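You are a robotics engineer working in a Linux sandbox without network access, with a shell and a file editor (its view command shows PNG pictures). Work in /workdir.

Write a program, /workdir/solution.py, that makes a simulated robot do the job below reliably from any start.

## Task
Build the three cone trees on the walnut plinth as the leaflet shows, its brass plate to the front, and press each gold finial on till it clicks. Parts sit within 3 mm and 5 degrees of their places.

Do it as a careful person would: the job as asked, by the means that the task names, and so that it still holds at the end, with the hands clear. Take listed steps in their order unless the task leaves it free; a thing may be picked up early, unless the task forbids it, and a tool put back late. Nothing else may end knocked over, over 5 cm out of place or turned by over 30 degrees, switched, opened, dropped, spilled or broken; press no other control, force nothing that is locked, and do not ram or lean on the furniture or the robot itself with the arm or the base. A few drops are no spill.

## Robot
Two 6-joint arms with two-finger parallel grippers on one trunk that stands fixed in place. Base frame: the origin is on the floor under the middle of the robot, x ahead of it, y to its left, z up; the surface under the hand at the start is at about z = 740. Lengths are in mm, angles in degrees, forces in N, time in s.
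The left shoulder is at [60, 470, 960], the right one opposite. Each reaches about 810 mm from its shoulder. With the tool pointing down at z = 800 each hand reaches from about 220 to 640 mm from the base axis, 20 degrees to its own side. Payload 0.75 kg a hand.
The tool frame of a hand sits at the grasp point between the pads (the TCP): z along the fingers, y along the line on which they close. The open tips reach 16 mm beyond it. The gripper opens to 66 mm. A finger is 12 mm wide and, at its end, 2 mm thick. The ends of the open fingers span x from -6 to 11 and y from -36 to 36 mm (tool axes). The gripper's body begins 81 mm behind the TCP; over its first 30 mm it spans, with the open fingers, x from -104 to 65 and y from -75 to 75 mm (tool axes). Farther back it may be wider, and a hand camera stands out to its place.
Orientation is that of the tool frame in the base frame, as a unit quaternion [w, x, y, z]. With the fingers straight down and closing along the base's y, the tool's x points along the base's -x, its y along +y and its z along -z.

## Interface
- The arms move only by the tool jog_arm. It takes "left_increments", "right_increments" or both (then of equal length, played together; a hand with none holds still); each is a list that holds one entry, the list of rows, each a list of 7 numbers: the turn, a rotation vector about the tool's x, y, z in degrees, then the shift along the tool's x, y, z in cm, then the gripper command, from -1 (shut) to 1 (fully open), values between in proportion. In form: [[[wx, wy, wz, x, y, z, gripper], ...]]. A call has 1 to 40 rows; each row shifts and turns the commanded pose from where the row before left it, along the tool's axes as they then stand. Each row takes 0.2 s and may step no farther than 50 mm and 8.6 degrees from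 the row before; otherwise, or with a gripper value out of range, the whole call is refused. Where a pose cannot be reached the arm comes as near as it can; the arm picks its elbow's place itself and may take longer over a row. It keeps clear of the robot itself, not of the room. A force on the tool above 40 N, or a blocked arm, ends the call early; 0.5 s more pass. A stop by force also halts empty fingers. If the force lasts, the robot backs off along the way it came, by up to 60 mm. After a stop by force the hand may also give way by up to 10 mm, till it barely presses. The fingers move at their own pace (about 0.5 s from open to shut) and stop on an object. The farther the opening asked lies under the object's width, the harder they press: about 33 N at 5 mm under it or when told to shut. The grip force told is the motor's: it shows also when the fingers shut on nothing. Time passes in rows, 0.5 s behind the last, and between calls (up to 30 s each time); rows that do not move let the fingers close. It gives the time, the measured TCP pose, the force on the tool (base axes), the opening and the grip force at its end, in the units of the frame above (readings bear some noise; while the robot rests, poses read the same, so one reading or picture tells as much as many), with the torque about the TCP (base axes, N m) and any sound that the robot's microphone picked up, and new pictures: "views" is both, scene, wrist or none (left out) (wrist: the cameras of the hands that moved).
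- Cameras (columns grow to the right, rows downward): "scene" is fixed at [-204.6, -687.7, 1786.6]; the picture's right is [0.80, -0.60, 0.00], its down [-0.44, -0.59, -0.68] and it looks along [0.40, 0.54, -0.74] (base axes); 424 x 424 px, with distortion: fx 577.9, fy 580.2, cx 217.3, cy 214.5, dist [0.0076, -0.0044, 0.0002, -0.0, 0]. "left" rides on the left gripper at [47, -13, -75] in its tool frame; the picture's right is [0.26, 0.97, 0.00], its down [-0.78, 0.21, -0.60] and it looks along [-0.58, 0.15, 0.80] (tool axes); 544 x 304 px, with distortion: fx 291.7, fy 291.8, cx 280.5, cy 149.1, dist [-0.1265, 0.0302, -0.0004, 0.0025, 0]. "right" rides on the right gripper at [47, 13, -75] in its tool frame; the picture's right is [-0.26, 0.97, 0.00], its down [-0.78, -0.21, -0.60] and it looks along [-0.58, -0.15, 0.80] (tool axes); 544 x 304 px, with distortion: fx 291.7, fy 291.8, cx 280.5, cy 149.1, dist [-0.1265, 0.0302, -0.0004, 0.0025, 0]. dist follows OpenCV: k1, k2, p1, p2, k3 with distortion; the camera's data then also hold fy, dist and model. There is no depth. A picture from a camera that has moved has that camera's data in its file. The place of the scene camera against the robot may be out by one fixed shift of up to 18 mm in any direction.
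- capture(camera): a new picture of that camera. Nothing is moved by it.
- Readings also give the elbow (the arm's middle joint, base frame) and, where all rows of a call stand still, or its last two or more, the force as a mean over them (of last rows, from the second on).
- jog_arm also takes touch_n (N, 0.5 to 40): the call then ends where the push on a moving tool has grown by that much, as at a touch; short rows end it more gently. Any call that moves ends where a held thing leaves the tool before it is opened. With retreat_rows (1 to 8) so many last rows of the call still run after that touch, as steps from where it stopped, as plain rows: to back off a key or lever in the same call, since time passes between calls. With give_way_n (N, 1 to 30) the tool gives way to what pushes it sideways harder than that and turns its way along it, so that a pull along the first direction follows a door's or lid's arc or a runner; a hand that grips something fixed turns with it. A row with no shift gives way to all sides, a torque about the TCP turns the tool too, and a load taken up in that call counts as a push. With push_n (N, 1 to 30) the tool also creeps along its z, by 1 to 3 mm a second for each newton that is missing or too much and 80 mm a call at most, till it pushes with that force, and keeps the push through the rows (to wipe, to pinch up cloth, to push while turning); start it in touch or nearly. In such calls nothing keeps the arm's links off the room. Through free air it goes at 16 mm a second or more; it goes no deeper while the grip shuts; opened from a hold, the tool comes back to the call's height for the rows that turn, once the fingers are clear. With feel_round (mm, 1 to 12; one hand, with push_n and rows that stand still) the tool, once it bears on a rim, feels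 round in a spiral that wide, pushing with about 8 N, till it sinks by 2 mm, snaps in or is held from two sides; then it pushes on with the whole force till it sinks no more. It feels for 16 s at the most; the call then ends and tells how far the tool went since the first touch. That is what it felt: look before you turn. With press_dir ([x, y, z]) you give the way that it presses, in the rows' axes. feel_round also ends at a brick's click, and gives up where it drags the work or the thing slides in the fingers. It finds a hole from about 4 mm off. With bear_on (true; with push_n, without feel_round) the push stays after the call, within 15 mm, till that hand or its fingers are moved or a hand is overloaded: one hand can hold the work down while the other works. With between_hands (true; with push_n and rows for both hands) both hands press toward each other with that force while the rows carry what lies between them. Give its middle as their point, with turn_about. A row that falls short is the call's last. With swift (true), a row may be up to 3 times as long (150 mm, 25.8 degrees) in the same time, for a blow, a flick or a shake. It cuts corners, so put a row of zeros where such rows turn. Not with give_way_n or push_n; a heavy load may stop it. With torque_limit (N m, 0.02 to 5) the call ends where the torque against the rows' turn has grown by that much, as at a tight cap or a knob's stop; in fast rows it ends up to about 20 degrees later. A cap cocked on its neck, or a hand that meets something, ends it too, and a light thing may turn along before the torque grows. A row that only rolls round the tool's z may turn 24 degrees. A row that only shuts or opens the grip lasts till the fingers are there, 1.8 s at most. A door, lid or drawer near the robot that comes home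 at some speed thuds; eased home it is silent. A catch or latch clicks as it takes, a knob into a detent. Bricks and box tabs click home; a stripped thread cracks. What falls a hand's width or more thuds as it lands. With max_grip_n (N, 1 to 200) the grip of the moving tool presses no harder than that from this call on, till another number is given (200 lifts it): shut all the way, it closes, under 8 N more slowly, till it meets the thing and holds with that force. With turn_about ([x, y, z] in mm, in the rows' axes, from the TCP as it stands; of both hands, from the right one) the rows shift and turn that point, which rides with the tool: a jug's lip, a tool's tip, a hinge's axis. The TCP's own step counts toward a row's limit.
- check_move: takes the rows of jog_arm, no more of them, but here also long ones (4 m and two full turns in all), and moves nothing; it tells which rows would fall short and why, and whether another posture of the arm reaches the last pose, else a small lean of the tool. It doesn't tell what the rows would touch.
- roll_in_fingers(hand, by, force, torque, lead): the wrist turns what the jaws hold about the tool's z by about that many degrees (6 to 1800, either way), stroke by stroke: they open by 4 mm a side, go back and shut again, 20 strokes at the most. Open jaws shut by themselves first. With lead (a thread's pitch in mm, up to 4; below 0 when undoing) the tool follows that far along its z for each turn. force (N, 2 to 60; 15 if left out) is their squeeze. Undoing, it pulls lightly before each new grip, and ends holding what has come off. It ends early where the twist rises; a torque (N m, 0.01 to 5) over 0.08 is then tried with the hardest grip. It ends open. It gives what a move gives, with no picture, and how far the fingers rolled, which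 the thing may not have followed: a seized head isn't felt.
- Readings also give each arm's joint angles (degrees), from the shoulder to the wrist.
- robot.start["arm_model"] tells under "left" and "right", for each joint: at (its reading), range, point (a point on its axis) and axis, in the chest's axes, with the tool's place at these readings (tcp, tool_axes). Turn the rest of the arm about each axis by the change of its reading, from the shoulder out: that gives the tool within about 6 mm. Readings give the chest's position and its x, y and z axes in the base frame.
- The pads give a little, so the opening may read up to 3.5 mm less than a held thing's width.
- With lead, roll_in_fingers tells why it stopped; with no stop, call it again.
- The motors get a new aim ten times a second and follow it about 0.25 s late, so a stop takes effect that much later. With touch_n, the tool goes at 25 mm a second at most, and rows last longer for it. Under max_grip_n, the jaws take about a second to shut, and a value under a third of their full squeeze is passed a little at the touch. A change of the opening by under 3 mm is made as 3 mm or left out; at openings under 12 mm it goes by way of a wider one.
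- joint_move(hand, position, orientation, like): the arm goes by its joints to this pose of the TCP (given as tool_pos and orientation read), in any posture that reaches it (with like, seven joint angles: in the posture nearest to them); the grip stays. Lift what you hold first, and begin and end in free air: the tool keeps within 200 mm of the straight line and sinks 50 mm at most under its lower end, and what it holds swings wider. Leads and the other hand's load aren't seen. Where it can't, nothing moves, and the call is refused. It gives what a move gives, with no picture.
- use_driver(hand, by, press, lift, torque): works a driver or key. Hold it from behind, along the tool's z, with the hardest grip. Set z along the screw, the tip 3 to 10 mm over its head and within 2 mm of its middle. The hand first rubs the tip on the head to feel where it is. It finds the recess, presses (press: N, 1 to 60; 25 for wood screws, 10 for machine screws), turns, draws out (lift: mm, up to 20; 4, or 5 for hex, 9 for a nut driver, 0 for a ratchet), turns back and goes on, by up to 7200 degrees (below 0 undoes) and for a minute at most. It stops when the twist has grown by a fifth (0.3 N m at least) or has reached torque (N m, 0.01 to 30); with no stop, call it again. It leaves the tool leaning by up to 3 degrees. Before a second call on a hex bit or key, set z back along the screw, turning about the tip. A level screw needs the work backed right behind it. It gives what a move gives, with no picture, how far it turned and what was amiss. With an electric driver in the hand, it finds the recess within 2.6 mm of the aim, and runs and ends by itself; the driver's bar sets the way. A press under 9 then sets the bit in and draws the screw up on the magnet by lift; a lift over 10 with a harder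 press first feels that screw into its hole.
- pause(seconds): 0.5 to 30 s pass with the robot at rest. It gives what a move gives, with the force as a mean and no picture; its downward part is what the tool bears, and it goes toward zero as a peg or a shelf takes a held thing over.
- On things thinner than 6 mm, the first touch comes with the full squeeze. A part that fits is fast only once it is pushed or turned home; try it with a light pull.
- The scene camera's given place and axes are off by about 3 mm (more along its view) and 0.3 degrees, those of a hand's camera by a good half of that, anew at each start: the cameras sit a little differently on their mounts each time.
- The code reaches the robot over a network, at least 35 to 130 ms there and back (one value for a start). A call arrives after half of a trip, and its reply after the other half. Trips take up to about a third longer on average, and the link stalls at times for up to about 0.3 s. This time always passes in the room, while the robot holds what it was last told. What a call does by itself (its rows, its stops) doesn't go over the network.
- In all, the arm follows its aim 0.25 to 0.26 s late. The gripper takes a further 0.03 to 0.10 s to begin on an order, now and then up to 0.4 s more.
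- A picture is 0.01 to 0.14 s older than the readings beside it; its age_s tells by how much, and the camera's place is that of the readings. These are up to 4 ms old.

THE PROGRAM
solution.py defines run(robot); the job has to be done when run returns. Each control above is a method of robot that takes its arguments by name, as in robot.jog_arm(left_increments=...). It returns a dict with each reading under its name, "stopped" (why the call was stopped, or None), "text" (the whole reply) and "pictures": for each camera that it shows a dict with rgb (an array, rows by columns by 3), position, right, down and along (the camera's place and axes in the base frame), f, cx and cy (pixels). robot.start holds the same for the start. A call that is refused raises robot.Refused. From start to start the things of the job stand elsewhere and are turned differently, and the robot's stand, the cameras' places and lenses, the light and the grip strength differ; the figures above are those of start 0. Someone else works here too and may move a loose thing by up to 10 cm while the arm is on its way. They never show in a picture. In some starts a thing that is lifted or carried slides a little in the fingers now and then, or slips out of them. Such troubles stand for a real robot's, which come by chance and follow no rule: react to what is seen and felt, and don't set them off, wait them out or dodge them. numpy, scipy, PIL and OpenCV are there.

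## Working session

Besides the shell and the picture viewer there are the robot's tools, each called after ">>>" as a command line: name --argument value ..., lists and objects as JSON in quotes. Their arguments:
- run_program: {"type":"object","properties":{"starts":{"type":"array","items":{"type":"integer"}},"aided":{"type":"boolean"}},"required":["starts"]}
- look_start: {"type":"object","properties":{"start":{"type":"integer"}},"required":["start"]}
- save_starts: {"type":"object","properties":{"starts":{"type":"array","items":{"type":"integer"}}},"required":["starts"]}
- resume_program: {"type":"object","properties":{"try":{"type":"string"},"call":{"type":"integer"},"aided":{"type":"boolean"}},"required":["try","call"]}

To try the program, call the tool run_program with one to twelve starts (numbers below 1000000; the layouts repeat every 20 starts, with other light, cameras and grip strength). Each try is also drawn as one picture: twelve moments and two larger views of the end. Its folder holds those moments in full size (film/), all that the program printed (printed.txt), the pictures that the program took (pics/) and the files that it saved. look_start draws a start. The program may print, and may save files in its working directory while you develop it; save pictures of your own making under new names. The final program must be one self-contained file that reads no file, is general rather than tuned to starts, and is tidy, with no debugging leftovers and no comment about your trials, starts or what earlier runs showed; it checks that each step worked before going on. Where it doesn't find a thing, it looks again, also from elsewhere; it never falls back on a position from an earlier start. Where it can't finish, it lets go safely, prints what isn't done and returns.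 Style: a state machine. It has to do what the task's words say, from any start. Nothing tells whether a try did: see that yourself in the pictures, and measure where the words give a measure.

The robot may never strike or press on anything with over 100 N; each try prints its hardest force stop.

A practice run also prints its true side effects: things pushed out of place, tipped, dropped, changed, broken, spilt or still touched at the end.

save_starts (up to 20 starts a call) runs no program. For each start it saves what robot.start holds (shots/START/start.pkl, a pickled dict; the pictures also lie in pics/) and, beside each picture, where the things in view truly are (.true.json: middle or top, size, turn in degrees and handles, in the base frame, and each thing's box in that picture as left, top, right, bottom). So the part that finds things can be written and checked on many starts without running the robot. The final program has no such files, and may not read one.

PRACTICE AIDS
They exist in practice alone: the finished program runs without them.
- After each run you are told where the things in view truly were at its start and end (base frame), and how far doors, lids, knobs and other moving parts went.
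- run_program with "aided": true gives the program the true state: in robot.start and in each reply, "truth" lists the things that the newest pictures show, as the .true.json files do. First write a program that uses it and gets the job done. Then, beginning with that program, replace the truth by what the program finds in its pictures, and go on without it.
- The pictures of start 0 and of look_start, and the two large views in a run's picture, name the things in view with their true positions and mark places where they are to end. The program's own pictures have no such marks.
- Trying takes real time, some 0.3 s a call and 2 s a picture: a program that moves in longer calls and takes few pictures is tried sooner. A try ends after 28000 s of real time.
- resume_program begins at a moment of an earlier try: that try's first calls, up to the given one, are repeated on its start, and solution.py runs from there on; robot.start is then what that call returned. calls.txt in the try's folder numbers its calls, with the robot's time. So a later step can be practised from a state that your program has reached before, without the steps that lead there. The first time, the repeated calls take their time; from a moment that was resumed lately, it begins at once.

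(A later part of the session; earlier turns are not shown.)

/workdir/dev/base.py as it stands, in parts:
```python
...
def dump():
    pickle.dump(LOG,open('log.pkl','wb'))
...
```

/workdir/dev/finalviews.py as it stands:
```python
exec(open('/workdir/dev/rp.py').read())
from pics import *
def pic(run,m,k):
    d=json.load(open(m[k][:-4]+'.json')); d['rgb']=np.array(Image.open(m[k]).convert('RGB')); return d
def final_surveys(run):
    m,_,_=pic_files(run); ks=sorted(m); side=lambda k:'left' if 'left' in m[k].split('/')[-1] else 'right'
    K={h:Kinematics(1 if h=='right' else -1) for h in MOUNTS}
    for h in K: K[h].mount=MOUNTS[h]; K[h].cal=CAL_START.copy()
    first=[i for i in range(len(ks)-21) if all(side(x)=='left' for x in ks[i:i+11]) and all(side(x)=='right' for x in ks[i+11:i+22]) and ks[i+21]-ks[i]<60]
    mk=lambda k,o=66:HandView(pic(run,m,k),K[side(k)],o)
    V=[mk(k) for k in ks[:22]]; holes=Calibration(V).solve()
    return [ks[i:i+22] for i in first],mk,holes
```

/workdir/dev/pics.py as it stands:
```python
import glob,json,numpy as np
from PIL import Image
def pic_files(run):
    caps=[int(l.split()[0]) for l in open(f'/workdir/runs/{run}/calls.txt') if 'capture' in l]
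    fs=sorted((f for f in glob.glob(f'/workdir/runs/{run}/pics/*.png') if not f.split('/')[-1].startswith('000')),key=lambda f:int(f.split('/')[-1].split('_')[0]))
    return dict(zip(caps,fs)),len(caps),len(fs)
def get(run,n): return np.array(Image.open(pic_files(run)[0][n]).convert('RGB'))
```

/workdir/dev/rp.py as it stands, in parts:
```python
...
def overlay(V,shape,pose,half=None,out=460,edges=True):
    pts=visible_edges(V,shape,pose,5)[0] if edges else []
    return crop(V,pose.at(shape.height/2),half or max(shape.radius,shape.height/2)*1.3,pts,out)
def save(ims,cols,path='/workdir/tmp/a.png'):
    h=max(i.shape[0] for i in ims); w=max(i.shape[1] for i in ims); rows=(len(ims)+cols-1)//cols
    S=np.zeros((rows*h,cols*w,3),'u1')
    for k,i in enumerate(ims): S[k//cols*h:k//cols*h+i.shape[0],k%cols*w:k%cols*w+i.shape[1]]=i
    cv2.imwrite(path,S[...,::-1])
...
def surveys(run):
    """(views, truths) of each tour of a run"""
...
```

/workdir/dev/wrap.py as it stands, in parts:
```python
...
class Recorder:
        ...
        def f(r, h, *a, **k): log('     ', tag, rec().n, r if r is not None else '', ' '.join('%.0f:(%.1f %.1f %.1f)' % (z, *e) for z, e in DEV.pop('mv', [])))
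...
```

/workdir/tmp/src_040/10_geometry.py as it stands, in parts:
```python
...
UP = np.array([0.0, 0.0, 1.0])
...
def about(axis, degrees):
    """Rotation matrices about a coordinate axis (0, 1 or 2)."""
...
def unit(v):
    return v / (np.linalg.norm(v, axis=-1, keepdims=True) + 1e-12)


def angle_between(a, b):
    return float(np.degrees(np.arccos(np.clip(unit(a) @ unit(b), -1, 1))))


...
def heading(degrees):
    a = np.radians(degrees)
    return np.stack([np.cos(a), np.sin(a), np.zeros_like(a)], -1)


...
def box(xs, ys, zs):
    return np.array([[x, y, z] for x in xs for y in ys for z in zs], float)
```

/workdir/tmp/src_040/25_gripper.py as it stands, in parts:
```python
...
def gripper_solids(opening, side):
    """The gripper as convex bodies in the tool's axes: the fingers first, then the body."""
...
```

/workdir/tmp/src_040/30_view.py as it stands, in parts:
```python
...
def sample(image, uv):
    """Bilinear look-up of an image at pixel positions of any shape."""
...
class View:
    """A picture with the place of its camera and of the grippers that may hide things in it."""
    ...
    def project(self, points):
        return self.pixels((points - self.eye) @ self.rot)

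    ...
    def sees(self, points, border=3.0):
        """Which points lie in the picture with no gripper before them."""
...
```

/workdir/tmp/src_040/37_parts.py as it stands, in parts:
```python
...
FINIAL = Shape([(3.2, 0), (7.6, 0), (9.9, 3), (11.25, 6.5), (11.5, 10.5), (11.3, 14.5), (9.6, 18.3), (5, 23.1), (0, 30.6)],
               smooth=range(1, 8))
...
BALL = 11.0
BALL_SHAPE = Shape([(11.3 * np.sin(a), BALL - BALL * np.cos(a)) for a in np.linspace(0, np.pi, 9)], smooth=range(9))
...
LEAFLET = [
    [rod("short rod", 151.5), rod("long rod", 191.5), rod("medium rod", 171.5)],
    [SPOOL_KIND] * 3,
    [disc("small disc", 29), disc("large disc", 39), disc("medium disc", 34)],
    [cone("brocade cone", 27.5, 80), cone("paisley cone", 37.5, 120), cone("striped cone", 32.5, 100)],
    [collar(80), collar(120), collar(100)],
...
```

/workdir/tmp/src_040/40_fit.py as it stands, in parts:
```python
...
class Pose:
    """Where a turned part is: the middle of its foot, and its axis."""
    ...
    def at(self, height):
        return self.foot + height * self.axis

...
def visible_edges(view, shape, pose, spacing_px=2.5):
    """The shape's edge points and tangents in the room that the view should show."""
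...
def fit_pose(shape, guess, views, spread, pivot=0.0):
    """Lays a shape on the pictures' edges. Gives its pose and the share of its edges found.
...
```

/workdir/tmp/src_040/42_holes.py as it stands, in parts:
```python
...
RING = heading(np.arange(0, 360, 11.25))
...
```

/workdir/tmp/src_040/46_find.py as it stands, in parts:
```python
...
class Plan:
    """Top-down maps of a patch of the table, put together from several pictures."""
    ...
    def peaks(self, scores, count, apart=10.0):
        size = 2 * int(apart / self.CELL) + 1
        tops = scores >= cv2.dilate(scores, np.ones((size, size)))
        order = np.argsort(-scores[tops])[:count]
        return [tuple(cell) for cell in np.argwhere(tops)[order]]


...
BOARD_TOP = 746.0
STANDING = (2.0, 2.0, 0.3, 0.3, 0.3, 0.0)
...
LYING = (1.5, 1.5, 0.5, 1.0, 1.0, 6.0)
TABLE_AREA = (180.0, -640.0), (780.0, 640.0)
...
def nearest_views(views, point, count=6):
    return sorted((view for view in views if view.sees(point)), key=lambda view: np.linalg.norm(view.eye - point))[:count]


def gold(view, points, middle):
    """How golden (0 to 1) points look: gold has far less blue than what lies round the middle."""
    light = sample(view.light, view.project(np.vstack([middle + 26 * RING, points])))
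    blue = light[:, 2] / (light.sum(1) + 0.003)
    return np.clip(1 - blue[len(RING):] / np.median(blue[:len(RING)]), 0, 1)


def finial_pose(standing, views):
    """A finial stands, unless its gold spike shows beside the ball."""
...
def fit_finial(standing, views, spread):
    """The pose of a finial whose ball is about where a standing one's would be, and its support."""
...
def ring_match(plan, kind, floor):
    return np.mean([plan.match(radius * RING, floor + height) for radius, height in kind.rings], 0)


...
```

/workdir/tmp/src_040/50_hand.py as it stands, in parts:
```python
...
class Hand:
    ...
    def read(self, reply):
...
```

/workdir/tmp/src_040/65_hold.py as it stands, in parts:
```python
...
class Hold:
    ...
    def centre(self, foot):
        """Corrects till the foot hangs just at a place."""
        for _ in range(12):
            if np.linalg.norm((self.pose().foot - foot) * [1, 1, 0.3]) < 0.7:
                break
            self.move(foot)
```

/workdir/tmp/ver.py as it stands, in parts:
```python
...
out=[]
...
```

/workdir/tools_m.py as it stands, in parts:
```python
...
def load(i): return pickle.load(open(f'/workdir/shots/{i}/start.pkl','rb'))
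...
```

View /workdir/tmp/a.png

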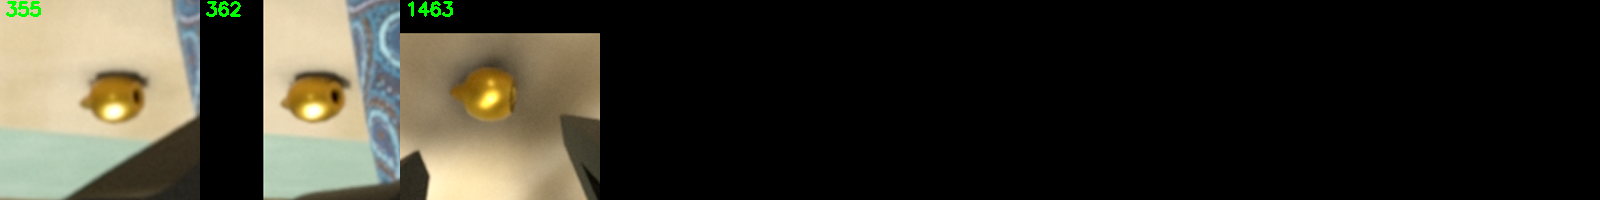

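```bash
cd /workdir && cat > tmp/t212d.py <<'E'
exec(open('/workdir/dev/finalviews.py').read())
def spike(standing,views):
    ball = standing.at(BALL); axes = heading(np.arange(0, 360, 7.5)); golden, counts = 0.0, 0.5
    for view in views:
        spikes = ball + 14.5 * axes
        clear = view.sees(spikes) & (np.linalg.norm(np.cross(spikes - ball, unit(ball - view.eye)), axis=1) > 12.8)
        golden, counts = golden + clear * gold(view, spikes, ball), counts + clear
    i=np.argmax(golden/counts); return (golden/counts)[i],i*7.5,counts[i]
kind=LEAFLET[5][0]
for run in sys.argv[1:]:
  SV,mk,holes=final_surveys(run)
  for ks in SV[:3]+[k for k in SV if 1300<k[0]<1600 and '212' in run]:
    plan=Plan([mk(k,66 if k<50 else 44) for k in ks],*TABLE_AREA)
    scores = ring_match(plan, kind, BOARD_TOP); print(run[-3:],ks[0],end=': ')
    for r,cell in enumerate(plan.peaks(scores, 30)):
        spot=plan.grid[cell]+BOARD_TOP*UP; views=nearest_views(plan.views,spot+15*UP)
        st,_=fit_pose(BALL_SHAPE,Pose(spot),views,STANDING)
        g=np.mean([gold(view, st.at(BALL) + 6 * RING, st.at(BALL)) for view in views])
        if g>.4:
            p,s=fit_finial(Pose(spot),views,STANDING)
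            print('#%d(%d,%d) m%.2f g%.2f s%.2f sp%.2f@%d/%d;'%(r,*spot[:2],scores[cell],g,s,*spike(st,views)),end=' ')
    print()
E
python3 tmp/t212d.py 040_start212 040_start200 040_start202 040_start204 040_start206 > tmp/v1.txt & python3 tmp/t212d.py 040_start208 040_start210 040_start214 040_start216 040_start218 >tmp/v2.txt; wait; cat tmp/v1.txt tmp/v2.txt
```

```text
212 4: #0(262,-380) m0.64 g0.95 s0.65 sp0.15@285/4; #1(352,-378) m0.59 g0.95 s0.64 sp0.23@285/5; #2(430,-370) m0.46 g0.69 s0.20 sp0.84@37/4; #16(222,-266) m0.21 g0.46 s0.00 sp0.60@337/6; 
212 573: #0(260,-380) m0.67 g0.95 s0.62 sp0.12@285/4; #1(350,-380) m0.59 g0.95 s0.60 sp0.25@300/3; #2(432,-364) m0.42 g0.78 s0.48 sp0.70@217/3; #13(220,-266) m0.22 g0.47 s0.00 sp0.61@337/6; #16(242,-244) m0.20 g0.60 s0.22 sp0.61@172/5; #18(228,-278) m0.20 g0.60 s0.19 sp0.66@45/3; #27(250,-270) m0.18 g0.52 s0.20 sp0.60@225/3; #29(228,-248) m0.18 g0.61 s0.18 sp0.67@240/3; 
212 853: #0(260,-380) m0.67 g0.95 s0.63 sp0.13@285/4; #1(350,-380) m0.59 g0.95 s0.63 sp0.26@285/3; #2(428,-370) m0.42 g0.65 s0.15 sp0.81@37/3; 
212 1309: #0(260,-380) m0.65 g0.95 s0.65 sp0.11@112/4; #1(350,-380) m0.55 g0.94 s0.67 sp0.19@285/2; #2(428,-370) m0.44 g0.65 s0.21 sp0.80@60/3; 
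212 1412: #0(314,-404) m0.63 g0.95 s0.66 sp0.19@322/4; #1(418,-372) m0.44 g0.75 s0.47 sp0.40@217/1; 
212 1469: #0(314,-404) m0.60 g0.94 s0.63 sp0.14@75/3; #1(418,-370) m0.44 g0.79 s0.40 sp0.66@225/3; 
212 1526: #0(314,-404) m0.65 g0.94 s0.67 sp0.13@67/4; #1(416,-372) m0.40 g0.71 s0.21 sp0.75@60/4; 
200 4: #0(264,-378) m0.66 g0.93 s0.75 sp0.10@67/3; #1(354,-378) m0.61 g0.94 s0.73 sp0.21@247/4; #2(430,-368) m0.54 g0.78 s0.68 sp0.79@30/4; #6(246,-92) m0.37 g0.52 s0.20 sp0.33@337/6; #19(224,-266) m0.21 g0.41 s0.00 sp0.62@337/6; #20(244,-242) m0.19 g0.56 s0.27 sp0.68@172/5; 
200 449: #0(264,-378) m0.65 g0.94 s0.73 sp0.14@285/4; #1(354,-378) m0.60 g0.94 s0.73 sp0.22@262/3; #2(430,-368) m0.49 g0.80 s0.71 sp0.80@37/4; #16(224,-266) m0.21 g0.42 s0.00 sp0.61@337/6; #21(244,-242) m0.18 g0.57 s0.28 sp0.62@195/4; #27(254,-270) m0.17 g0.46 s0.00 sp0.51@187/4; 
200 843: 
202 4: #0(408,-428) m0.61 g0.94 s0.70 sp0.12@262/4; #1(306,-420) m0.56 g0.80 s0.67 sp0.82@277/4; #2(474,-414) m0.49 g0.73 s0.61 sp0.76@15/5; #15(662,-36) m0.22 g0.42 s0.00 sp0.45@67/4; #21(282,-298) m0.20 g0.57 s0.26 sp0.53@22/5; #24(302,-296) m0.19 g0.59 s0.27 sp0.61@195/6; #28(530,-148) m0.18 g0.46 s0.00 sp0.46@105/5; 
202 629: #0(408,-428) m0.57 g0.82 s0.60 sp0.14@300/3; #1(474,-414) m0.54 g0.72 s0.61 sp0.75@15/5; #2(304,-420) m0.52 g0.79 s0.63 sp0.81@277/4; #7(282,-322) m0.25 g0.43 s0.00 sp0.56@120/3; #14(302,-296) m0.20 g0.62 s0.27 sp0.61@202/5; #15(282,-298) m0.19 g0.56 s0.25 sp0.55@22/5; #17(530,-150) m0.19 g0.41 s0.00 sp0.41@105/3; 
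202 1031: #11(540,36) m0.18 g0.47 s0.00 sp0.60@7/2; 
204 4: #0(314,-326) m0.58 g0.95 s0.74 sp0.21@90/3; #1(494,-326) m0.54 g0.97 s0.63 sp0.18@300/5; #2(392,-324) m0.48 g0.81 s0.65 sp0.78@247/4; #12(676,-40) m0.28 g0.43 s0.00 sp0.44@82/6; #16(244,-620) m0.23 g0.61 s0.14 sp0.59@345/2; #17(218,-624) m0.22 g0.64 s0.17 sp0.60@345/2; #23(272,-622) m0.20 g0.69 s0.16 sp0.61@337/2; 
204 217: #0(314,-328) m0.60 g0.96 s0.72 sp0.27@90/3; #1(494,-326) m0.56 g0.96 s0.68 sp0.18@292/3; #2(392,-322) m0.43 g0.68 s0.42 sp0.83@240/3; #5(288,-48) m0.41 g0.40 s0.00 sp0.45@285/4; #24(216,-622) m0.19 g0.66 s0.18 sp0.57@202/2; 
204 511: #0(314,-328) m0.59 g0.96 s0.73 sp0.23@82/3; #1(494,-326) m0.56 g0.95 s0.71 sp0.18@105/4; #2(392,-322) m0.47 g0.64 s0.42 sp0.77@240/3; #17(218,-622) m0.19 g0.69 s0.17 sp0.61@345/2; #27(230,-618) m0.16 g0.51 s0.16 sp0.63@322/2; 
206 4: #0(324,-376) m0.64 g0.95 s0.66 sp0.12@285/4; #1(504,-374) m0.58 g0.97 s0.62 sp0.19@52/4; #2(404,-392) m0.50 g0.78 s0.54 sp0.83@67/4; #15(296,-252) m0.22 g0.45 s0.00 sp0.60@150/6; #17(312,-270) m0.21 g0.54 s0.19 sp0.67@247/3; #18(286,-270) m0.21 g0.62 s0.26 sp0.64@15/4; 
206 396: #0(324,-376) m0.60 g0.96 s0.65 sp0.15@285/3; #1(506,-374) m0.56 g0.96 s0.62 sp0.16@52/5; #4(406,-390) m0.38 g0.72 s0.42 sp0.61@75/1; #8(696,-128) m0.29 g0.45 s0.00 sp0.44@45/3; #12(312,-270) m0.21 g0.53 s0.22 sp0.68@240/3; #15(286,-268) m0.20 g0.65 s0.33 sp0.59@97/3; #18(294,-248) m0.19 g0.59 s0.18 sp0.65@22/5; 
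206 565: #0(326,-376) m0.58 g0.96 s0.65 sp0.17@285/3; #1(506,-374) m0.56 g0.96 s0.61 sp0.20@52/5; #2(406,-390) m0.41 g0.71 s0.40 sp0.63@75/1; #6(696,-128) m0.30 g0.45 s0.00 sp0.45@52/4; #8(310,-272) m0.22 g0.60 s0.26 sp0.64@240/3; #13(292,-244) m0.20 g0.53 s0.21 sp0.56@247/3; #19(286,-268) m0.19 g0.62 s0.32 sp0.65@97/3; 
208 4: #0(260,-384) m0.62 g0.96 s0.72 sp0.14@285/4; #1(348,-372) m0.52 g0.78 s0.67 sp0.79@45/4; #2(440,-384) m0.51 g0.94 s0.66 sp0.17@37/4; #5(232,-42) m0.38 g0.47 s0.00 sp0.40@322/6; #10(270,-254) m0.29 g0.59 s0.31 sp0.70@210/4; #20(626,10) m0.20 g0.48 s0.00 sp0.53@75/3; #26(246,-268) m0.19 g0.55 s0.33 sp0.67@52/3; 
208 287: #0(260,-384) m0.63 g0.96 s0.69 sp0.14@285/4; #1(440,-384) m0.54 g0.94 s0.67 sp0.18@300/5; #2(348,-372) m0.52 g0.76 s0.65 sp0.80@45/3; #12(270,-256) m0.24 g0.59 s0.29 sp0.70@217/3; #29(484,82) m0.18 g0.42 s0.00 sp0.53@7/4; 
208 548: #0(260,-384) m0.66 g0.95 s0.72 sp0.14@285/4; #1(440,-384) m0.53 g0.94 s0.66 sp0.16@37/4; #2(348,-370) m0.52 g0.76 s0.63 sp0.80@45/3; #7(270,-258) m0.26 g0.58 s0.31 sp0.72@217/3; #21(624,8) m0.19 g0.44 s0.00 sp0.45@67/3; #22(254,-274) m0.19 g0.61 s0.22 sp0.69@82/3; 
210 4: #0(314,-330) m0.61 g0.96 s0.76 sp0.20@90/3; #1(494,-328) m0.53 g0.96 s0.67 sp0.18@292/4; #2(404,-328) m0.52 g0.96 s0.68 sp0.25@255/4; #11(658,-54) m0.23 g0.48 s0.00 sp0.48@75/5; #15(212,-622) m0.22 g0.55 s0.13 sp0.55@337/2; #21(276,-624) m0.20 g0.73 s0.14 sp0.62@337/2; #22(242,-622) m0.20 g0.60 s0.18 sp0.59@337/2; 
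210 388: #0(314,-330) m0.59 g0.96 s0.72 sp0.21@90/3; #1(494,-328) m0.56 g0.96 s0.67 sp0.21@292/3; #2(404,-328) m0.55 g0.91 s0.58 sp0.18@142/3; #9(276,-624) m0.22 g0.74 s0.17 sp0.61@195/2; #12(210,-622) m0.21 g0.56 s0.16 sp0.54@337/2; #17(242,-620) m0.20 g0.48 s0.00 sp0.64@322/2; 
210 537: #0(314,-328) m0.59 g0.96 s0.71 sp0.20@90/3; #1(494,-328) m0.55 g0.95 s0.70 sp0.21@292/3; #2(404,-328) m0.54 g0.91 s0.60 sp0.20@142/3; #6(276,-624) m0.23 g0.70 s0.09 sp0.62@352/2; #9(216,-622) m0.21 g0.66 s0.16 sp0.58@345/2; #18(242,-622) m0.20 g0.62 s0.14 sp0.61@345/2; #28(300,-620) m0.17 g0.59 s0.16 sp0.58@225/2; 
214 4: #0(268,-378) m0.67 g0.95 s0.77 sp0.16@285/4; #1(358,-378) m0.62 g0.95 s0.74 sp0.23@255/4; #2(448,-378) m0.53 g0.82 s0.66 sp0.16@315/4; #18(248,-242) m0.20 g0.61 s0.26 sp0.72@180/5; #20(228,-266) m0.20 g0.49 s0.00 sp0.66@330/6; 
214 460: #0(268,-378) m0.67 g0.96 s0.73 sp0.13@285/4; #1(358,-378) m0.59 g0.95 s0.71 sp0.22@262/2; #2(448,-378) m0.56 g0.80 s0.67 sp0.18@37/4; #11(228,-266) m0.21 g0.51 s0.40 sp0.67@337/6; 
214 764: #0(268,-378) m0.64 g0.95 s0.72 sp0.16@285/4; #1(358,-378) m0.58 g0.95 s0.72 sp0.22@262/2; #2(216,98) m0.51 g0.74 s0.46 sp0.68@255/2; #15(618,-72) m0.18 g0.41 s0.00 sp0.46@82/6; #29(352,8) m0.16 g0.44 s0.00 sp0.51@7/6; 
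216 4: #0(268,-330) m0.60 g0.94 s0.73 sp0.21@90/4; #1(358,-328) m0.53 g0.83 s0.62 sp0.32@285/2; #4(448,-346) m0.42 g0.81 s0.55 sp0.71@165/6; #11(232,-620) m0.26 g0.68 s0.18 sp0.63@337/2; #13(256,224) m0.24 g0.45 s0.00 sp0.43@217/5; #15(294,-208) m0.23 g0.56 s0.24 sp0.62@112/5; #19(264,-620) m0.20 g0.64 s0.16 sp0.57@352/2; #25(276,-622) m0.19 g0.69 s0.14 sp0.59@337/2; #27(210,-620) m0.17 g0.55 s0.18 sp0.60@195/2; #28(296,-618) m0.17 g0.68 s0.16 sp0.59@322/2; 
216 453: #0(268,-330) m0.61 g0.94 s0.73 sp0.15@90/2; #1(358,-328) m0.55 g0.82 s0.62 sp0.30@285/2; #2(448,-346) m0.44 g0.80 s0.53 sp0.73@165/5; #7(232,-620) m0.23 g0.68 s0.17 sp0.61@337/2; #11(264,-620) m0.22 g0.67 s0.17 sp0.59@337/2; #15(210,-620) m0.21 g0.58 s0.20 sp0.60@202/2; #28(294,-208) m0.18 g0.52 s0.24 sp0.67@210/5; 
216 855: #2(210,-620) m0.21 g0.54 s0.24 sp0.57@202/2; #5(234,-620) m0.20 g0.73 s0.17 sp0.62@337/2; #7(264,-620) m0.20 g0.72 s0.18 sp0.61@7/2; 
218 4: #0(402,-484) m0.62 g0.94 s0.77 sp0.16@105/4; #1(312,-484) m0.59 g0.95 s0.70 sp0.10@142/4; #2(492,-484) m0.56 g0.94 s0.70 sp0.14@37/4; #15(294,-352) m0.24 g0.56 s0.29 sp0.67@225/4; #16(276,-358) m0.24 g0.54 s0.31 sp0.61@270/2; 
218 510: #0(402,-484) m0.60 g0.93 s0.73 sp0.13@142/4; #1(312,-484) m0.59 g0.94 s0.62 sp0.10@165/5; #2(492,-484) m0.56 g0.94 s0.71 sp0.20@217/3; #9(292,-352) m0.23 g0.58 s0.32 sp0.64@217/4; #10(274,-358) m0.22 g0.56 s0.36 sp0.66@262/3; 
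218 927: #13(186,138) m0.17 g0.42 s0.00 sp0.53@240/2; 
```

```bash
cd /workdir && cat > tmp/mkfin.py <<'E'
exec(open('/workdir/dev/finalviews.py').read())
kind=LEAFLET[5][0]; out=[]
def small(V,P):
    c=V.project(P).round().astype(int); lo=np.maximum(c-70,0); hi=np.minimum(c+70,V.size.astype(int))
    return dict(rgb=V.rgb[lo[1]:hi[1],lo[0]:hi[0]].copy(),f=V.focal[0],fy=V.focal[1],cx=V.centre[0]-lo[0],cy=V.centre[1]-lo[1],dist=V.dist,right=V.rot[:,0],down=V.rot[:,1],along=V.rot[:,2],position=V.eye,tool=V.tool,side=V.kin.side,opening=V.opening)
for run in sys.argv[2:]:
  run=run.split('/')[-1]
  if run.startswith('040'):
    SV,mk,holes=final_surveys(run); SV=(([mk(k,66 if k<50 else 44) for k in ks],None,ks[0]) for ks in SV[:3]+[k for k in SV if 1300<k[0]<1600 and '212' in run])
  else: SV=surveys(run)
  for views,tr,n0 in SV:
    plan=Plan(views,*TABLE_AREA); scores = ring_match(plan, kind, BOARD_TOP)
    for r,cell in enumerate(plan.peaks(scores, 30)):
        spot=plan.grid[cell]+BOARD_TOP*UP; vs=nearest_views(plan.views,spot+15*UP)
        if not vs: continue
        g=np.mean([gold(view, spot+11*UP + 6 * RING, spot+11*UP) for view in vs])
        if g>.35:
            t=[t for t in tr or [] if 'fin' in t['name'] and np.linalg.norm(t['centre']-spot-11*UP)<14]
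            out.append(dict(run=run,n=n0,spot=spot,match=scores[cell],pics=[small(v,spot+11*UP) for v in vs],truth=t[0] if t else None,known=tr is not None))
pickle.dump(out,open(sys.argv[1],'wb'))
E
python3 tmp/mkfin.py tmp/fin1.pkl runs/040_* runs/028_* > tmp/v1.txt 2>&1 & python3 tmp/mkfin.py tmp/fin2.pkl runs/039_* runs/031_* >tmp/v2.txt 2>&1; wait; cat tmp/v1.txt tmp/v2.txt; ls -la tmp/fin?.pkl
```

```text
-rw-r--r-- 1 agent agent  66145898 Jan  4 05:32 tmp/fin1.pkl
-rw-r--r-- 1 agent agent 125761182 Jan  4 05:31 tmp/fin2.pkl
```

```bash
cd /workdir && cat > tmp/evfin.py <<'E'
exec(open('/workdir/dev/rp.py').read())
C=pickle.load(open('tmp/fin1.pkl','rb'))+pickle.load(open('tmp/fin2.pkl','rb'))
def vw(d):
    V=View(d); V.screens=[(*d['tool'],gripper_solids(round(d['opening']),d['side'])[:2])]; return V
def hue(V,k=1.0,eps=.002):
    v=copy.copy(V); v.light=V.light/(V.grey[...,None]+eps); v.level=np.full_like(V.level,k); return v
def spike(standing,views):
    ball = standing.at(BALL); axes = heading(np.arange(0, 360, 7.5)); golden, counts = 0.0, 0.5
    for view in views:
        spikes = ball + 14.5 * axes
        clear = view.sees(spikes) & (np.linalg.norm(np.cross(spikes - ball, unit(ball - view.eye)), axis=1) > 12.8)
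        golden, counts = golden + clear * gold(view, spikes, ball), counts + clear
    return np.max(golden/counts)
def ff(standing,views,hv):
    standing, _ = fit_pose(BALL_SHAPE, standing, hv, STANDING)
    g=np.mean([gold(view, standing.at(BALL) + 6 * RING, standing.at(BALL)) for view in views])
    guess = finial_pose(standing, views)
    return (*fit_pose(FINIAL, guess, hv, STANDING if guess.axis[2] > 0.5 else LYING, BALL),g,spike(standing,views))
if __name__=='__main__':
  R=[]
  for c in C:
    V=[vw(d) for d in c['pics']]
    R.append((c,ff(Pose(c['spot']),V,V),ff(Pose(c['spot']),V,[hue(v) for v in V])))
  for i,name in ((1,'plain'),(2,'hue')):
    print(name)
    for lab,sel in (('standing',lambda c:c['truth'] and c['truth']['tilt']<20),('lying',lambda c:c['truth'] and c['truth']['tilt']>20),('false',lambda c:c['known'] and not c['truth'])):
        S=[(r[0],r[i]) for r in R if sel(r[0])]; P=[0,2,10,50,90,98,100]
        print(' ',lab,len(S),'sup',np.percentile([s[1] for c,s in S],P),'gold',np.percentile([s[2] for c,s in S],P),'spike',np.percentile([s[3] for c,s in S],P))
        if lab!='false': print('     err',np.percentile([np.linalg.norm((s[0].at(15.3)-c['truth']['centre'])[:2]) for c,s in S],P))
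  for c,a,b in R:
    if c['match']>.35 and (angle_between(a[0].axis,b[0].axis)>20 or '212' in c['run'] and c['spot'][0]>400): print(c['run'][-8:],c['n'],c['spot'][:2],c['truth'] and (c['truth']['tilt'],c['truth']['yaw']),*['| s%.2f g%.2f sp%.2f'%x[1:]+' %d z%.0f'%(np.degrees(np.arctan2(x[0].axis[1],x[0].axis[0])),x[0].axis[2]) for x in (a,b)])
E
python3 tmp/evfin.py
```

```text
plain
  standing 52 sup [0.51 0.55 0.59 0.66 0.72 0.76 0.79] gold [0.71 0.77 0.85 0.95 0.96 0.97 0.97] spike [0.09 0.11 0.13 0.17 0.23 0.29 0.31]
     err [ 2.01  2.14  2.75  4.09 10.39 11.64 11.74]
  lying 22 sup [0.5  0.5  0.52 0.6  0.67 0.68 0.68] gold [0.65 0.66 0.68 0.77 0.8  0.82 0.82] spike [0.65 0.67 0.72 0.77 0.82 0.84 0.84]
     err [ 2.9   2.95  3.03  4.17 10.42 10.77 10.82]
  false 439 sup [0.07 0.1  0.14 0.25 0.63 0.71 0.75] gold [0.3  0.34 0.37 0.49 0.86 0.96 0.97] spike [0.11 0.14 0.27 0.55 0.7  0.8  0.87]
hue
  standing 52 sup [0.33 0.35 0.42 0.5  0.59 0.6  0.61] gold [0.72 0.77 0.84 0.95 0.97 0.97 0.97] spike [0.09 0.09 0.12 0.16 0.21 0.29 0.29]
     err [ 1.48  1.62  2.55  3.96 10.45 12.12 12.19]
  lying 22 sup [0.35 0.35 0.39 0.46 0.53 0.55 0.55] gold [0.65 0.66 0.68 0.77 0.81 0.82 0.82] spike [0.59 0.63 0.71 0.76 0.81 0.83 0.83]
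     err [ 2.26  2.39  2.88  4.28 10.21 11.12 11.14]
  false 439 sup [0.02 0.04 0.06 0.13 0.47 0.52 0.61] gold [0.25 0.34 0.37 0.5  0.86 0.96 0.97] spike [0.1  0.13 0.26 0.55 0.69 0.78 0.84]
start212 4 [ 430. -370.] None | s0.19 g0.69 sp0.84 40 z0 | s0.42 g0.78 sp0.69 -141 z-0
start212 4 [272. -34.] None | s0.32 g0.35 sp0.30 11 z1 | s0.10 g0.29 sp0.52 -83 z0
start212 573 [ 432. -364.] None | s0.48 g0.78 sp0.70 -140 z0 | s0.42 g0.78 sp0.69 -140 z-0
start212 853 [ 428. -370.] None | s0.14 g0.65 sp0.81 42 z-0 | s0.40 g0.77 sp0.68 -139 z-0
start212 1309 [ 428. -370.] None | s0.21 g0.65 sp0.80 53 z0 | s0.44 g0.74 sp0.67 -142 z-0
start212 1412 [ 418. -372.] None | s0.47 g0.75 sp0.40 -146 z0 | s0.35 g0.75 sp0.37 -144 z-0
start212 1469 [ 418. -370.] None | s0.40 g0.79 sp0.65 -141 z-0 | s0.35 g0.78 sp0.63 -142 z0
start212 1526 [ 416. -372.] None | s0.22 g0.71 sp0.75 37 z-0 | s0.48 g0.71 sp0.31 -11 z1
start214 764 [216.  98.] None | s0.46 g0.74 sp0.68 -97 z0 | s0.52 g0.75 sp0.75 43 z0
start115 4 [318. -56.] None | s0.24 g0.37 sp0.43 -148 z-0 | s0.06 g0.42 sp0.42 -170 z-0
start118 175 [254. -84.] None | s0.26 g0.35 sp0.36 -13 z0 | s0.15 g0.27 sp0.37 21 z0
start106 988 [286. 130.] None | s0.28 g0.70 sp0.85 -90 z0 | s0.44 g0.78 sp0.52 -176 z0
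start106 988 [262. 176.] None | s0.38 g0.76 sp0.72 -87 z-0 | s0.33 g0.77 sp0.84 78 z-0
start106 1042 [284. 132.] None | s0.30 g0.69 sp0.87 -88 z0 | s0.46 g0.79 sp0.54 -172 z0
start106 1096 [286. 130.] None | s0.32 g0.72 sp0.81 -117 z0 | s0.38 g0.73 sp0.70 -169 z-0
start106 1096 [264. 178.] None | s0.28 g0.80 sp0.84 -97 z-0 | s0.33 g0.75 sp0.78 83 z-0
```

```bash
cd /workdir && cat > tmp/evfin2.py <<'E'
exec(open('tmp/evfin.py').read().split("if __name__")[0])
def gold(view, points, middle):
    blue, ground = (light[..., 2] / (light.sum(-1) + 0.003) for light in (sample(view.light, view.project(spots)) for spots in (points, middle + 26 * RING)))
    return np.clip(1 - blue / np.median(ground), 0, 1)
def finial_pose2(ball, views):
    shifts = box(range(-5, 6), range(-5, 6), (0,))
    axes = [UP, *heading(np.arange(0, 360, 12))]
    scores = np.zeros((len(axes), len(shifts)))
    for view in views:
        for i, axis in enumerate(axes):
            rim = visible_edges(view, FINIAL, Pose(ball - BALL * axis, axis), 1.5)[0]
            inner, outer = (gold(view, rim + shifts[:, None] + k * unit(rim - ball), ball) for k in (-KK, KK))
            scores[i] += (inner - outer).sum(1)/NORM(len(rim))
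    i, j = np.unravel_index(scores.argmax(), scores.shape)
    m=scores.max(1); other=max(m[k] for k in range(len(axes)) if axes[k]@axes[i]<0.5)
    return Pose(ball + shifts[j] - BALL * axes[i], axes[i]), m[i], other/m[i]
KK=float(sys.argv[1]); NORM=(lambda n:max(n,1)) if sys.argv[2]=='mean' else (lambda n:60)
R=[]
for c in C:
    if c['match']<.3: continue
    V=[vw(d) for d in c['pics']]; a=ff(Pose(c['spot']),V,V)
    if a[2]<.55: continue
    t0=time.time(); g,sc,ratio=finial_pose2(c['spot']+BALL*UP,V); dt=time.time()-t0
    b=fit_pose(FINIAL, g, V, (1,1,.3,.3,.3,0) if g.axis[2] > 0.5 else (1,1,.5,1,1,6), BALL)
    R.append((g.axis[2]>.5,b[1],ratio,angle_between(a[0].axis,b[0].axis)))
    if angle_between(a[0].axis,b[0].axis)>20 or ratio>.97: print(c['run'][-8:],c['n'],c['spot'][:2],c['truth'] and (c['truth']['tilt'],c['truth']['yaw']),'g%.2f sp%.2f'%a[2:],*['| s%.2f'%x[1]+' %d z%.0f'%(np.degrees(np.arctan2(x[0].axis[1],x[0].axis[0])),x[0].axis[2]) for x in (a,b)],'%.2f r%.2f'%(sc,ratio))
R=np.array(R); P=[0,2,10,50,90,98,100]
for k in (1,0): print(k,(R[:,0]==k).sum(),np.percentile(R[R[:,0]==k,1],P),np.percentile(R[R[:,0]==k,2],P),dt)
E
python3 tmp/evfin2.py 1.5 sum > tmp/v1.txt 2>&1 & python3 tmp/evfin2.py 1.5 mean > tmp/v2.txt 2>&1; wait; tail -25 tmp/v1.txt; echo; tail -25 tmp/v2.txt; cat src/35_shape.py | sed -n 1,75p
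```

```text
start109 860 [ 408. -278.] None g0.91 sp0.21 | s0.67 -61 z1 | s0.43 -48 z0 1.90 r0.97
start111 4 [ 360. -280.] None g0.96 sp0.20 | s0.71 -145 z1 | s0.56 -6 z0 2.06 r0.88
start111 4 [ 268. -280.] None g0.96 sp0.13 | s0.67 -78 z1 | s0.48 -144 z0 2.01 r0.99
start111 4 [ 450. -270.] (90, -157.0) g0.68 sp0.76 | s0.60 113 z-0 | s0.54 62 z1 2.04 r0.99
start111 267 [ 360. -280.] None g0.96 sp0.22 | s0.72 -100 z1 | s0.58 -8 z0 2.13 r0.88
start111 267 [ 270. -280.] None g0.96 sp0.16 | s0.67 -111 z1 | s0.43 -112 z0 1.87 r0.97
start111 267 [ 450. -270.] (90, -157.0) g0.82 sp0.75 | s0.68 112 z-0 | s0.43 28 z0 2.33 r0.97
start111 555 [ 360. -280.] None g0.96 sp0.21 | s0.75 -121 z1 | s0.56 -7 z0 2.12 r0.90
start111 555 [ 268. -280.] None g0.97 sp0.18 | s0.65 -49 z1 | s0.65 -60 z1 1.98 r1.00
start111 555 [ 450. -270.] (90, -157.0) g0.82 sp0.77 | s0.67 112 z-0 | s0.42 27 z0 2.36 r0.98
start113 4 [ 262. -330.] None g0.95 sp0.20 | s0.72 -27 z1 | s0.41 -162 z0 1.87 r0.97
start113 4 [ 352. -330.] (0, -90.0) g0.77 sp0.24 | s0.55 101 z1 | s0.37 -120 z0 1.36 r0.99
start113 506 [ 262. -330.] None g0.96 sp0.17 | s0.70 53 z1 | s0.44 -115 z0 1.88 r0.93
start113 506 [ 352. -330.] (0, -90.0) g0.71 sp0.29 | s0.51 87 z1 | s0.48 -2 z0 1.27 r0.93
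start114 4 [ 268. -378.] None g0.95 sp0.14 | s0.69 132 z1 | s0.68 -147 z1 2.02 r0.99
start114 4 [ 358. -378.] None g0.94 sp0.21 | s0.66 72 z1 | s0.45 -12 z0 1.76 r0.97
start114 4 [ 448. -378.] (0, -90.0) g0.82 sp0.18 | s0.59 25 z1 | s0.47 24 z0 1.73 r0.98
start114 273 [ 268. -378.] None g0.95 sp0.13 | s0.68 125 z1 | s0.43 99 z-0 1.89 r0.98
start114 273 [ 358. -378.] (0, -90.0) g0.95 sp0.20 | s0.67 70 z1 | s0.46 -11 z0 1.38 r0.96
start114 273 [ 448. -378.] (0, -90.0) g0.95 sp0.16 | s0.62 33 z1 | s0.49 40 z0 1.76 r0.99
start114 526 [ 268. -378.] None g0.95 sp0.13 | s0.69 84 z1 | s0.43 96 z-0 1.84 r1.00
start114 526 [ 358. -378.] (0, -90.0) g0.95 sp0.20 | s0.63 102 z1 | s0.47 -11 z0 1.33 r0.93
start114 526 [ 448. -378.] (0, -90.0) g0.81 sp0.19 | s0.58 21 z1 | s0.46 28 z0 1.75 r0.97
1 30 [0.52 0.53 0.63 0.68 0.73 0.76 0.76] [0.94 0.94 0.95 0.97 0.99 0.99 1.  ] 0.32013511657714844
0 202 [0.2  0.3  0.38 0.46 0.59 0.67 0.74] [0.84 0.86 0.88 0.95 0.99 1.   1.  ] 0.32013511657714844

start119 606 [ 302. -430.] None g0.77 sp0.81 | s0.60 97 z-0 | s0.63 -3 z1 3.21 r0.92
start119 606 [ 486. -418.] (90, -177.0) g0.69 sp0.79 | s0.63 92 z0 | s0.60 -40 z1 2.96 r0.95
start100 4 [ 430. -368.] (90, 123.0) g0.78 sp0.82 | s0.63 32 z0 | s0.63 32 z0 3.07 r0.99
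start100 4 [246. -92.] None g0.56 sp0.33 | s0.22 -95 z1 | s0.20 34 z0 0.93 r1.00
start100 479 [ 430. -368.] (90, 123.0) g0.78 sp0.81 | s0.65 32 z0 | s0.58 -60 z1 3.04 r1.00
start106 4 [ 404. -392.] None g0.80 sp0.82 | s0.55 69 z0 | s0.56 175 z1 3.08 r0.90
start106 524 [ 404. -392.] None g0.74 sp0.79 | s0.51 69 z0 | s0.54 66 z1 2.71 r0.88
start106 845 [274. 130.] None g0.79 sp0.60 | s0.60 -174 z-0 | s0.56 123 z1 3.36 r0.95
start106 988 [286. 130.] None g0.70 sp0.85 | s0.28 -90 z0 | s0.49 87 z1 3.20 r0.90
start106 988 [262. 176.] None g0.76 sp0.72 | s0.38 -87 z-0 | s0.51 -162 z1 3.03 r0.93
start106 1042 [284. 132.] None g0.69 sp0.87 | s0.30 -88 z0 | s0.50 51 z1 3.23 r0.88
start106 1042 [262. 176.] None g0.71 sp0.68 | s0.37 66 z0 | s0.52 12 z1 2.74 r0.87
start106 1096 [286. 130.] None g0.72 sp0.81 | s0.32 -117 z0 | s0.43 4 z1 2.81 r0.95
start106 1096 [264. 178.] None g0.80 sp0.84 | s0.28 -97 z-0 | s0.43 45 z1 2.65 r0.94
start107 4 [ 436. -288.] (90, 51.0) g0.80 sp0.84 | s0.59 -39 z0 | s0.63 82 z1 3.47 r0.93
start107 504 [ 436. -288.] (90, 51.0) g0.79 sp0.82 | s0.58 -39 z0 | s0.61 -154 z1 3.32 r0.93
start108 4 [ 348. -372.] None g0.75 sp0.72 | s0.60 44 z0 | s0.62 2 z1 2.57 r0.93
start108 524 [ 348. -372.] None g0.63 sp0.75 | s0.53 44 z0 | s0.46 -13 z1 1.82 r0.98
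start111 4 [ 450. -270.] (90, -157.0) g0.68 sp0.76 | s0.60 113 z-0 | s0.54 62 z1 2.80 r0.91
start111 267 [ 450. -270.] (90, -157.0) g0.82 sp0.75 | s0.68 112 z-0 | s0.60 79 z1 3.27 r0.92
start111 555 [ 450. -270.] (90, -157.0) g0.82 sp0.77 | s0.67 112 z-0 | s0.59 80 z1 3.36 r0.91
start113 4 [ 426. -334.] (90, 30.0) g0.78 sp0.80 | s0.50 -60 z0 | s0.55 -107 z1 3.22 r0.91
start113 506 [ 426. -334.] (90, 30.0) g0.77 sp0.79 | s0.52 -58 z0 | s0.58 -100 z1 2.75 r0.91
1 223 [0.39 0.44 0.51 0.65 0.72 0.75 0.79] [0.75 0.79 0.82 0.86 0.95 0.99 1.  ] 0.3211545944213867
0 9 [0.2  0.25 0.46 0.67 0.71 0.72 0.72] [0.96 0.96 0.96 0.97 0.99 1.   1.  ] 0.3211545944213867


# ----------------------------------------------------------------------------- turned shapes

FAR = 30.0


class Shape:
    """A part turned about its z axis. The profile (radius, height) runs anticlockwise.

    Its smooth corners show only as outlines, its ragged ones give no edge to go by."""

    GRID = 0.25

    def __init__(self, profile, smooth=(), ragged=()):
        self.profile = np.array(profile, float)
        self.smooth, self.ragged = set(smooth), set(ragged)
        self.radius, self.height = self.profile.max(0)
        step = np.roll(self.profile, -1, 0) - self.profile
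        self.normals = unit(np.column_stack([step[:, 1], -step[:, 0]]))
        cells = np.ceil(np.array([self.radius, self.height]) / self.GRID).astype(int) + 5
        mask = np.zeros(cells[::-1], np.uint8)
        cv2.fillPoly(mask, [np.round(self.profile / self.GRID + [0, 2]).astype(np.int32)], 1)
        self.filled = cv2.erode(mask, np.ones((3, 3), np.uint8)) > 0
        self.outline = self.profile[1:-1]
        solid = np.vstack([[0, 0], self.outline, [0, self.height]])
        mask = np.ones((2 * int(self.height + 2 * FAR), 2 * int(self.radius + FAR)), np.uint8)
        cv2.fillPoly(mask, [np.round(2 * (solid + [0, FAR])).astype(np.int32)], 0)
        self.gaps = cv2.distanceTransform(mask, cv2.DIST_L2, 5) / 2

    def distance(self, radius, height):
        """How far points lie outside the shape with its bore filled in, up to FAR."""
        rows, cols = self.gaps.shape
        return self.gaps[np.clip(2 * (height + FAR) + 0.5, 0, rows - 1).astype(int),
                         np.minimum(2 * radius + 0.5, cols - 1).astype(int)]

    def surface(self, spacing=9.0):
        """Points spread over the outside."""
        points = []
        for (r, z), (r2, z2) in zip(self.outline, np.vstack([self.outline[1:], [0, self.height]])):
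            for t in np.arange(0, 1, spacing / max(np.hypot(r2 - r, z2 - z), spacing)):
                radius = r + t * (r2 - r)
                around = heading(np.linspace(0, 360, int(7 * radius / spacing) + 3, endpoint=False))
                points.append(radius * around + (z + t * (z2 - z)) * UP)
        return np.vstack(points + [self.height * UP])

    def unhidden(self, points, eye):
        """Which points of its surface the shape itself leaves in sight."""
        steps = np.arange(0.7, min(2.5 * self.radius + 15, 90), 0.9)
        walk = points[:, None] + unit(eye - points)[:, None] * steps[:, None]
        rows, cols = self.filled.shape
        r = np.minimum(np.hypot(walk[..., 0], walk[..., 1]) / self.GRID + 0.5, cols - 1).astype(int)
        z = np.clip(walk[..., 2] / self.GRID + 2.5, 0, rows - 1).astype(int)
        return ~self.filled[z, r].any(1)

    def edges(self, eye, spacing):
        """Points and tangents of the rims and outlines seen from the eye."""
        reach, bearing = np.hypot(eye[0], eye[1]) + 1e-9, np.degrees(np.arctan2(eye[1], eye[0]))
        points, tangents = [], []
        count = len(self.profile)
        for i, (r, z) in enumerate(self.profile):
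            r2, z2 = self.profile[(i + 1) % count]
            if r > 0 and i not in self.ragged:
                n = int(np.clip(2 * np.pi * r / spacing, 16, 64))
                around = heading(bearing + (np.arange(n) + 0.5) * 360 / n)
                if i in self.smooth:
                    facing = self.normals[[i - 1, i]] @ [around @ eye - r, np.full(n, eye[2] - z)]
                    around = around[facing[0] * facing[1] < 0]
                points.append(r * around + z * UP)
                tangents.append(np.cross(UP, around))
            nr, nz = self.normals[i]
            cosine = (r - nz * (eye[2] - z) / nr) / reach if nr > 0.05 else 2.0
            if abs(cosine) < 1 and not self.ragged & {i, i + 1}:
                n = int(np.clip(np.hypot(r2 - r, z2 - z) / spacing, 1, 40))
                t = ((np.arange(n) + 0.5) / n)[:, None]
```

```bash
cd /workdir && cat > tmp/evfin3.py <<'E'
exec(open('tmp/evfin.py').read().split("if __name")[0])
R=[]; ims=[]
for c in C:
    if c['match']<.3: continue
    V=[vw(d) for d in c['pics']]; a=ff(Pose(c['spot']),V,V)
    if a[2]<.55: continue
    st,_=fit_pose(BALL_SHAPE,Pose(c['spot']),V,STANDING); g=finial_pose(st,V)
    lying=g.axis[2]<.5
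    if not lying and len(R)%4: R.append((1,a[1],a[1],0)); continue
    ball=st.at(BALL)+2*g.axis*lying
    axes=about(2,np.arange(0,360,45.))@(g.axis if lying else heading(0))
    F=[fit_pose(FINIAL,Pose(ball-BALL*x,x),V,(2,2,.5,1,1,12),BALL) for x in axes]
    b=max(F,key=lambda f:f[1]); second=max(f[1] for f in F if angle_between(f[0].axis,b[0].axis)>50)
    up=fit_pose(FINIAL,st,V,STANDING,BALL)[1]
    R.append((not lying,a[1],b[1],second))
    if lying and (angle_between(a[0].axis,b[0].axis)>20 or second>b[1]-.04): 
        print(c['run'][-8:],c['n'],c['spot'][:2],c['truth'] and (c['truth']['tilt'],c['truth']['yaw']-90),'g%.2f sp%.2f'%a[2:],*['| s%.2f'%x[1]+' %d'%(np.degrees(np.arctan2(x[0].axis[1],x[0].axis[0]))) for x in (a,b)],'2nd %.2f up %.2f'%(second,up))
        ims+=[overlay(v,FINIAL,b[0],24,160) for v in V[:2]]
    if not lying and b[1]>up-.1: print('standing',up,b[1])
R=np.array(R); P=[0,2,10,50,90,98,100]
print([np.percentile(R[R[:,0]==0,k],P) for k in (1,2,3)]); save(ims,8)
E
python3 tmp/evfin3.py
```

```text
start204 511 [ 392. -322.] None g0.64 sp0.77 | s0.42 -116 | s0.41 -116 2nd 0.40 up 0.39
start206 396 [ 406. -390.] None g0.72 sp0.61 | s0.42 70 | s0.44 26 2nd 0.40 up 0.46
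start206 565 [ 406. -390.] None g0.71 sp0.63 | s0.39 70 | s0.43 26 2nd 0.41 up 0.44
standing 0.5813374660610136 0.5130846648140109
start212 4 [ 430. -370.] None g0.69 sp0.84 | s0.19 40 | s0.50 -141 2nd 0.34 up 0.23
standing 0.5975879944069569 0.49775228844148695
start212 853 [ 428. -370.] None g0.65 sp0.81 | s0.14 42 | s0.44 -141 2nd 0.42 up 0.19
start212 1309 [ 428. -370.] None g0.65 sp0.80 | s0.21 53 | s0.50 -141 2nd 0.40 up 0.46
start212 1412 [ 418. -372.] None g0.75 sp0.40 | s0.47 -146 | s0.52 83 2nd 0.47 up 0.56
start212 1526 [ 416. -372.] None g0.71 sp0.75 | s0.22 37 | s0.58 -150 2nd 0.46 up 0.54
start214 764 [216.  98.] None g0.74 sp0.68 | s0.46 -97 | s0.71 38 2nd 0.50 up 0.42
standing 0.6148924621907982 0.5297398788109259
start101 596 [ 488. -474.] (90, -39.0) g0.75 sp0.65 | s0.55 -40 | s0.56 138 2nd 0.55 up 0.62
standing 0.47193465889126457 0.42335489621995775
start117 4 [ 334. -372.] None g0.59 sp0.72 | s0.42 -84 | s0.42 -84 2nd 0.41 up 0.43
standing 0.6120356886077263 0.5479321386568842
start106 988 [286. 130.] None g0.70 sp0.85 | s0.28 -90 | s0.50 -177 2nd 0.36 up 0.25
start106 988 [262. 176.] None g0.76 sp0.72 | s0.38 -87 | s0.49 84 2nd 0.41 up 0.52
start106 1042 [284. 132.] None g0.69 sp0.87 | s0.30 -88 | s0.53 -177 2nd 0.43 up 0.28
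start106 1042 [262. 176.] None g0.71 sp0.68 | s0.37 66 | s0.45 -91 2nd 0.45 up 0.52
start106 1096 [286. 130.] None g0.72 sp0.81 | s0.32 -117 | s0.39 -168 2nd 0.33 up 0.33
start106 1096 [264. 178.] None g0.80 sp0.84 | s0.28 -97 | s0.36 -10 2nd 0.30 up 0.28
standing 0.6722245449139296 0.5879302933957683
start113 506 [ 426. -334.] (90, -60.0) g0.77 sp0.79 | s0.52 -58 | s0.52 -59 2nd 0.48 up 0.58
[array([0.14, 0.2 , 0.33, 0.59, 0.67, 0.7 , 0.73]), array([0.36, 0.39, 0.44, 0.59, 0.68, 0.71, 0.73]), array([0.3 , 0.33, 0.38, 0.45, 0.5 , 0.54, 0.55])]
```

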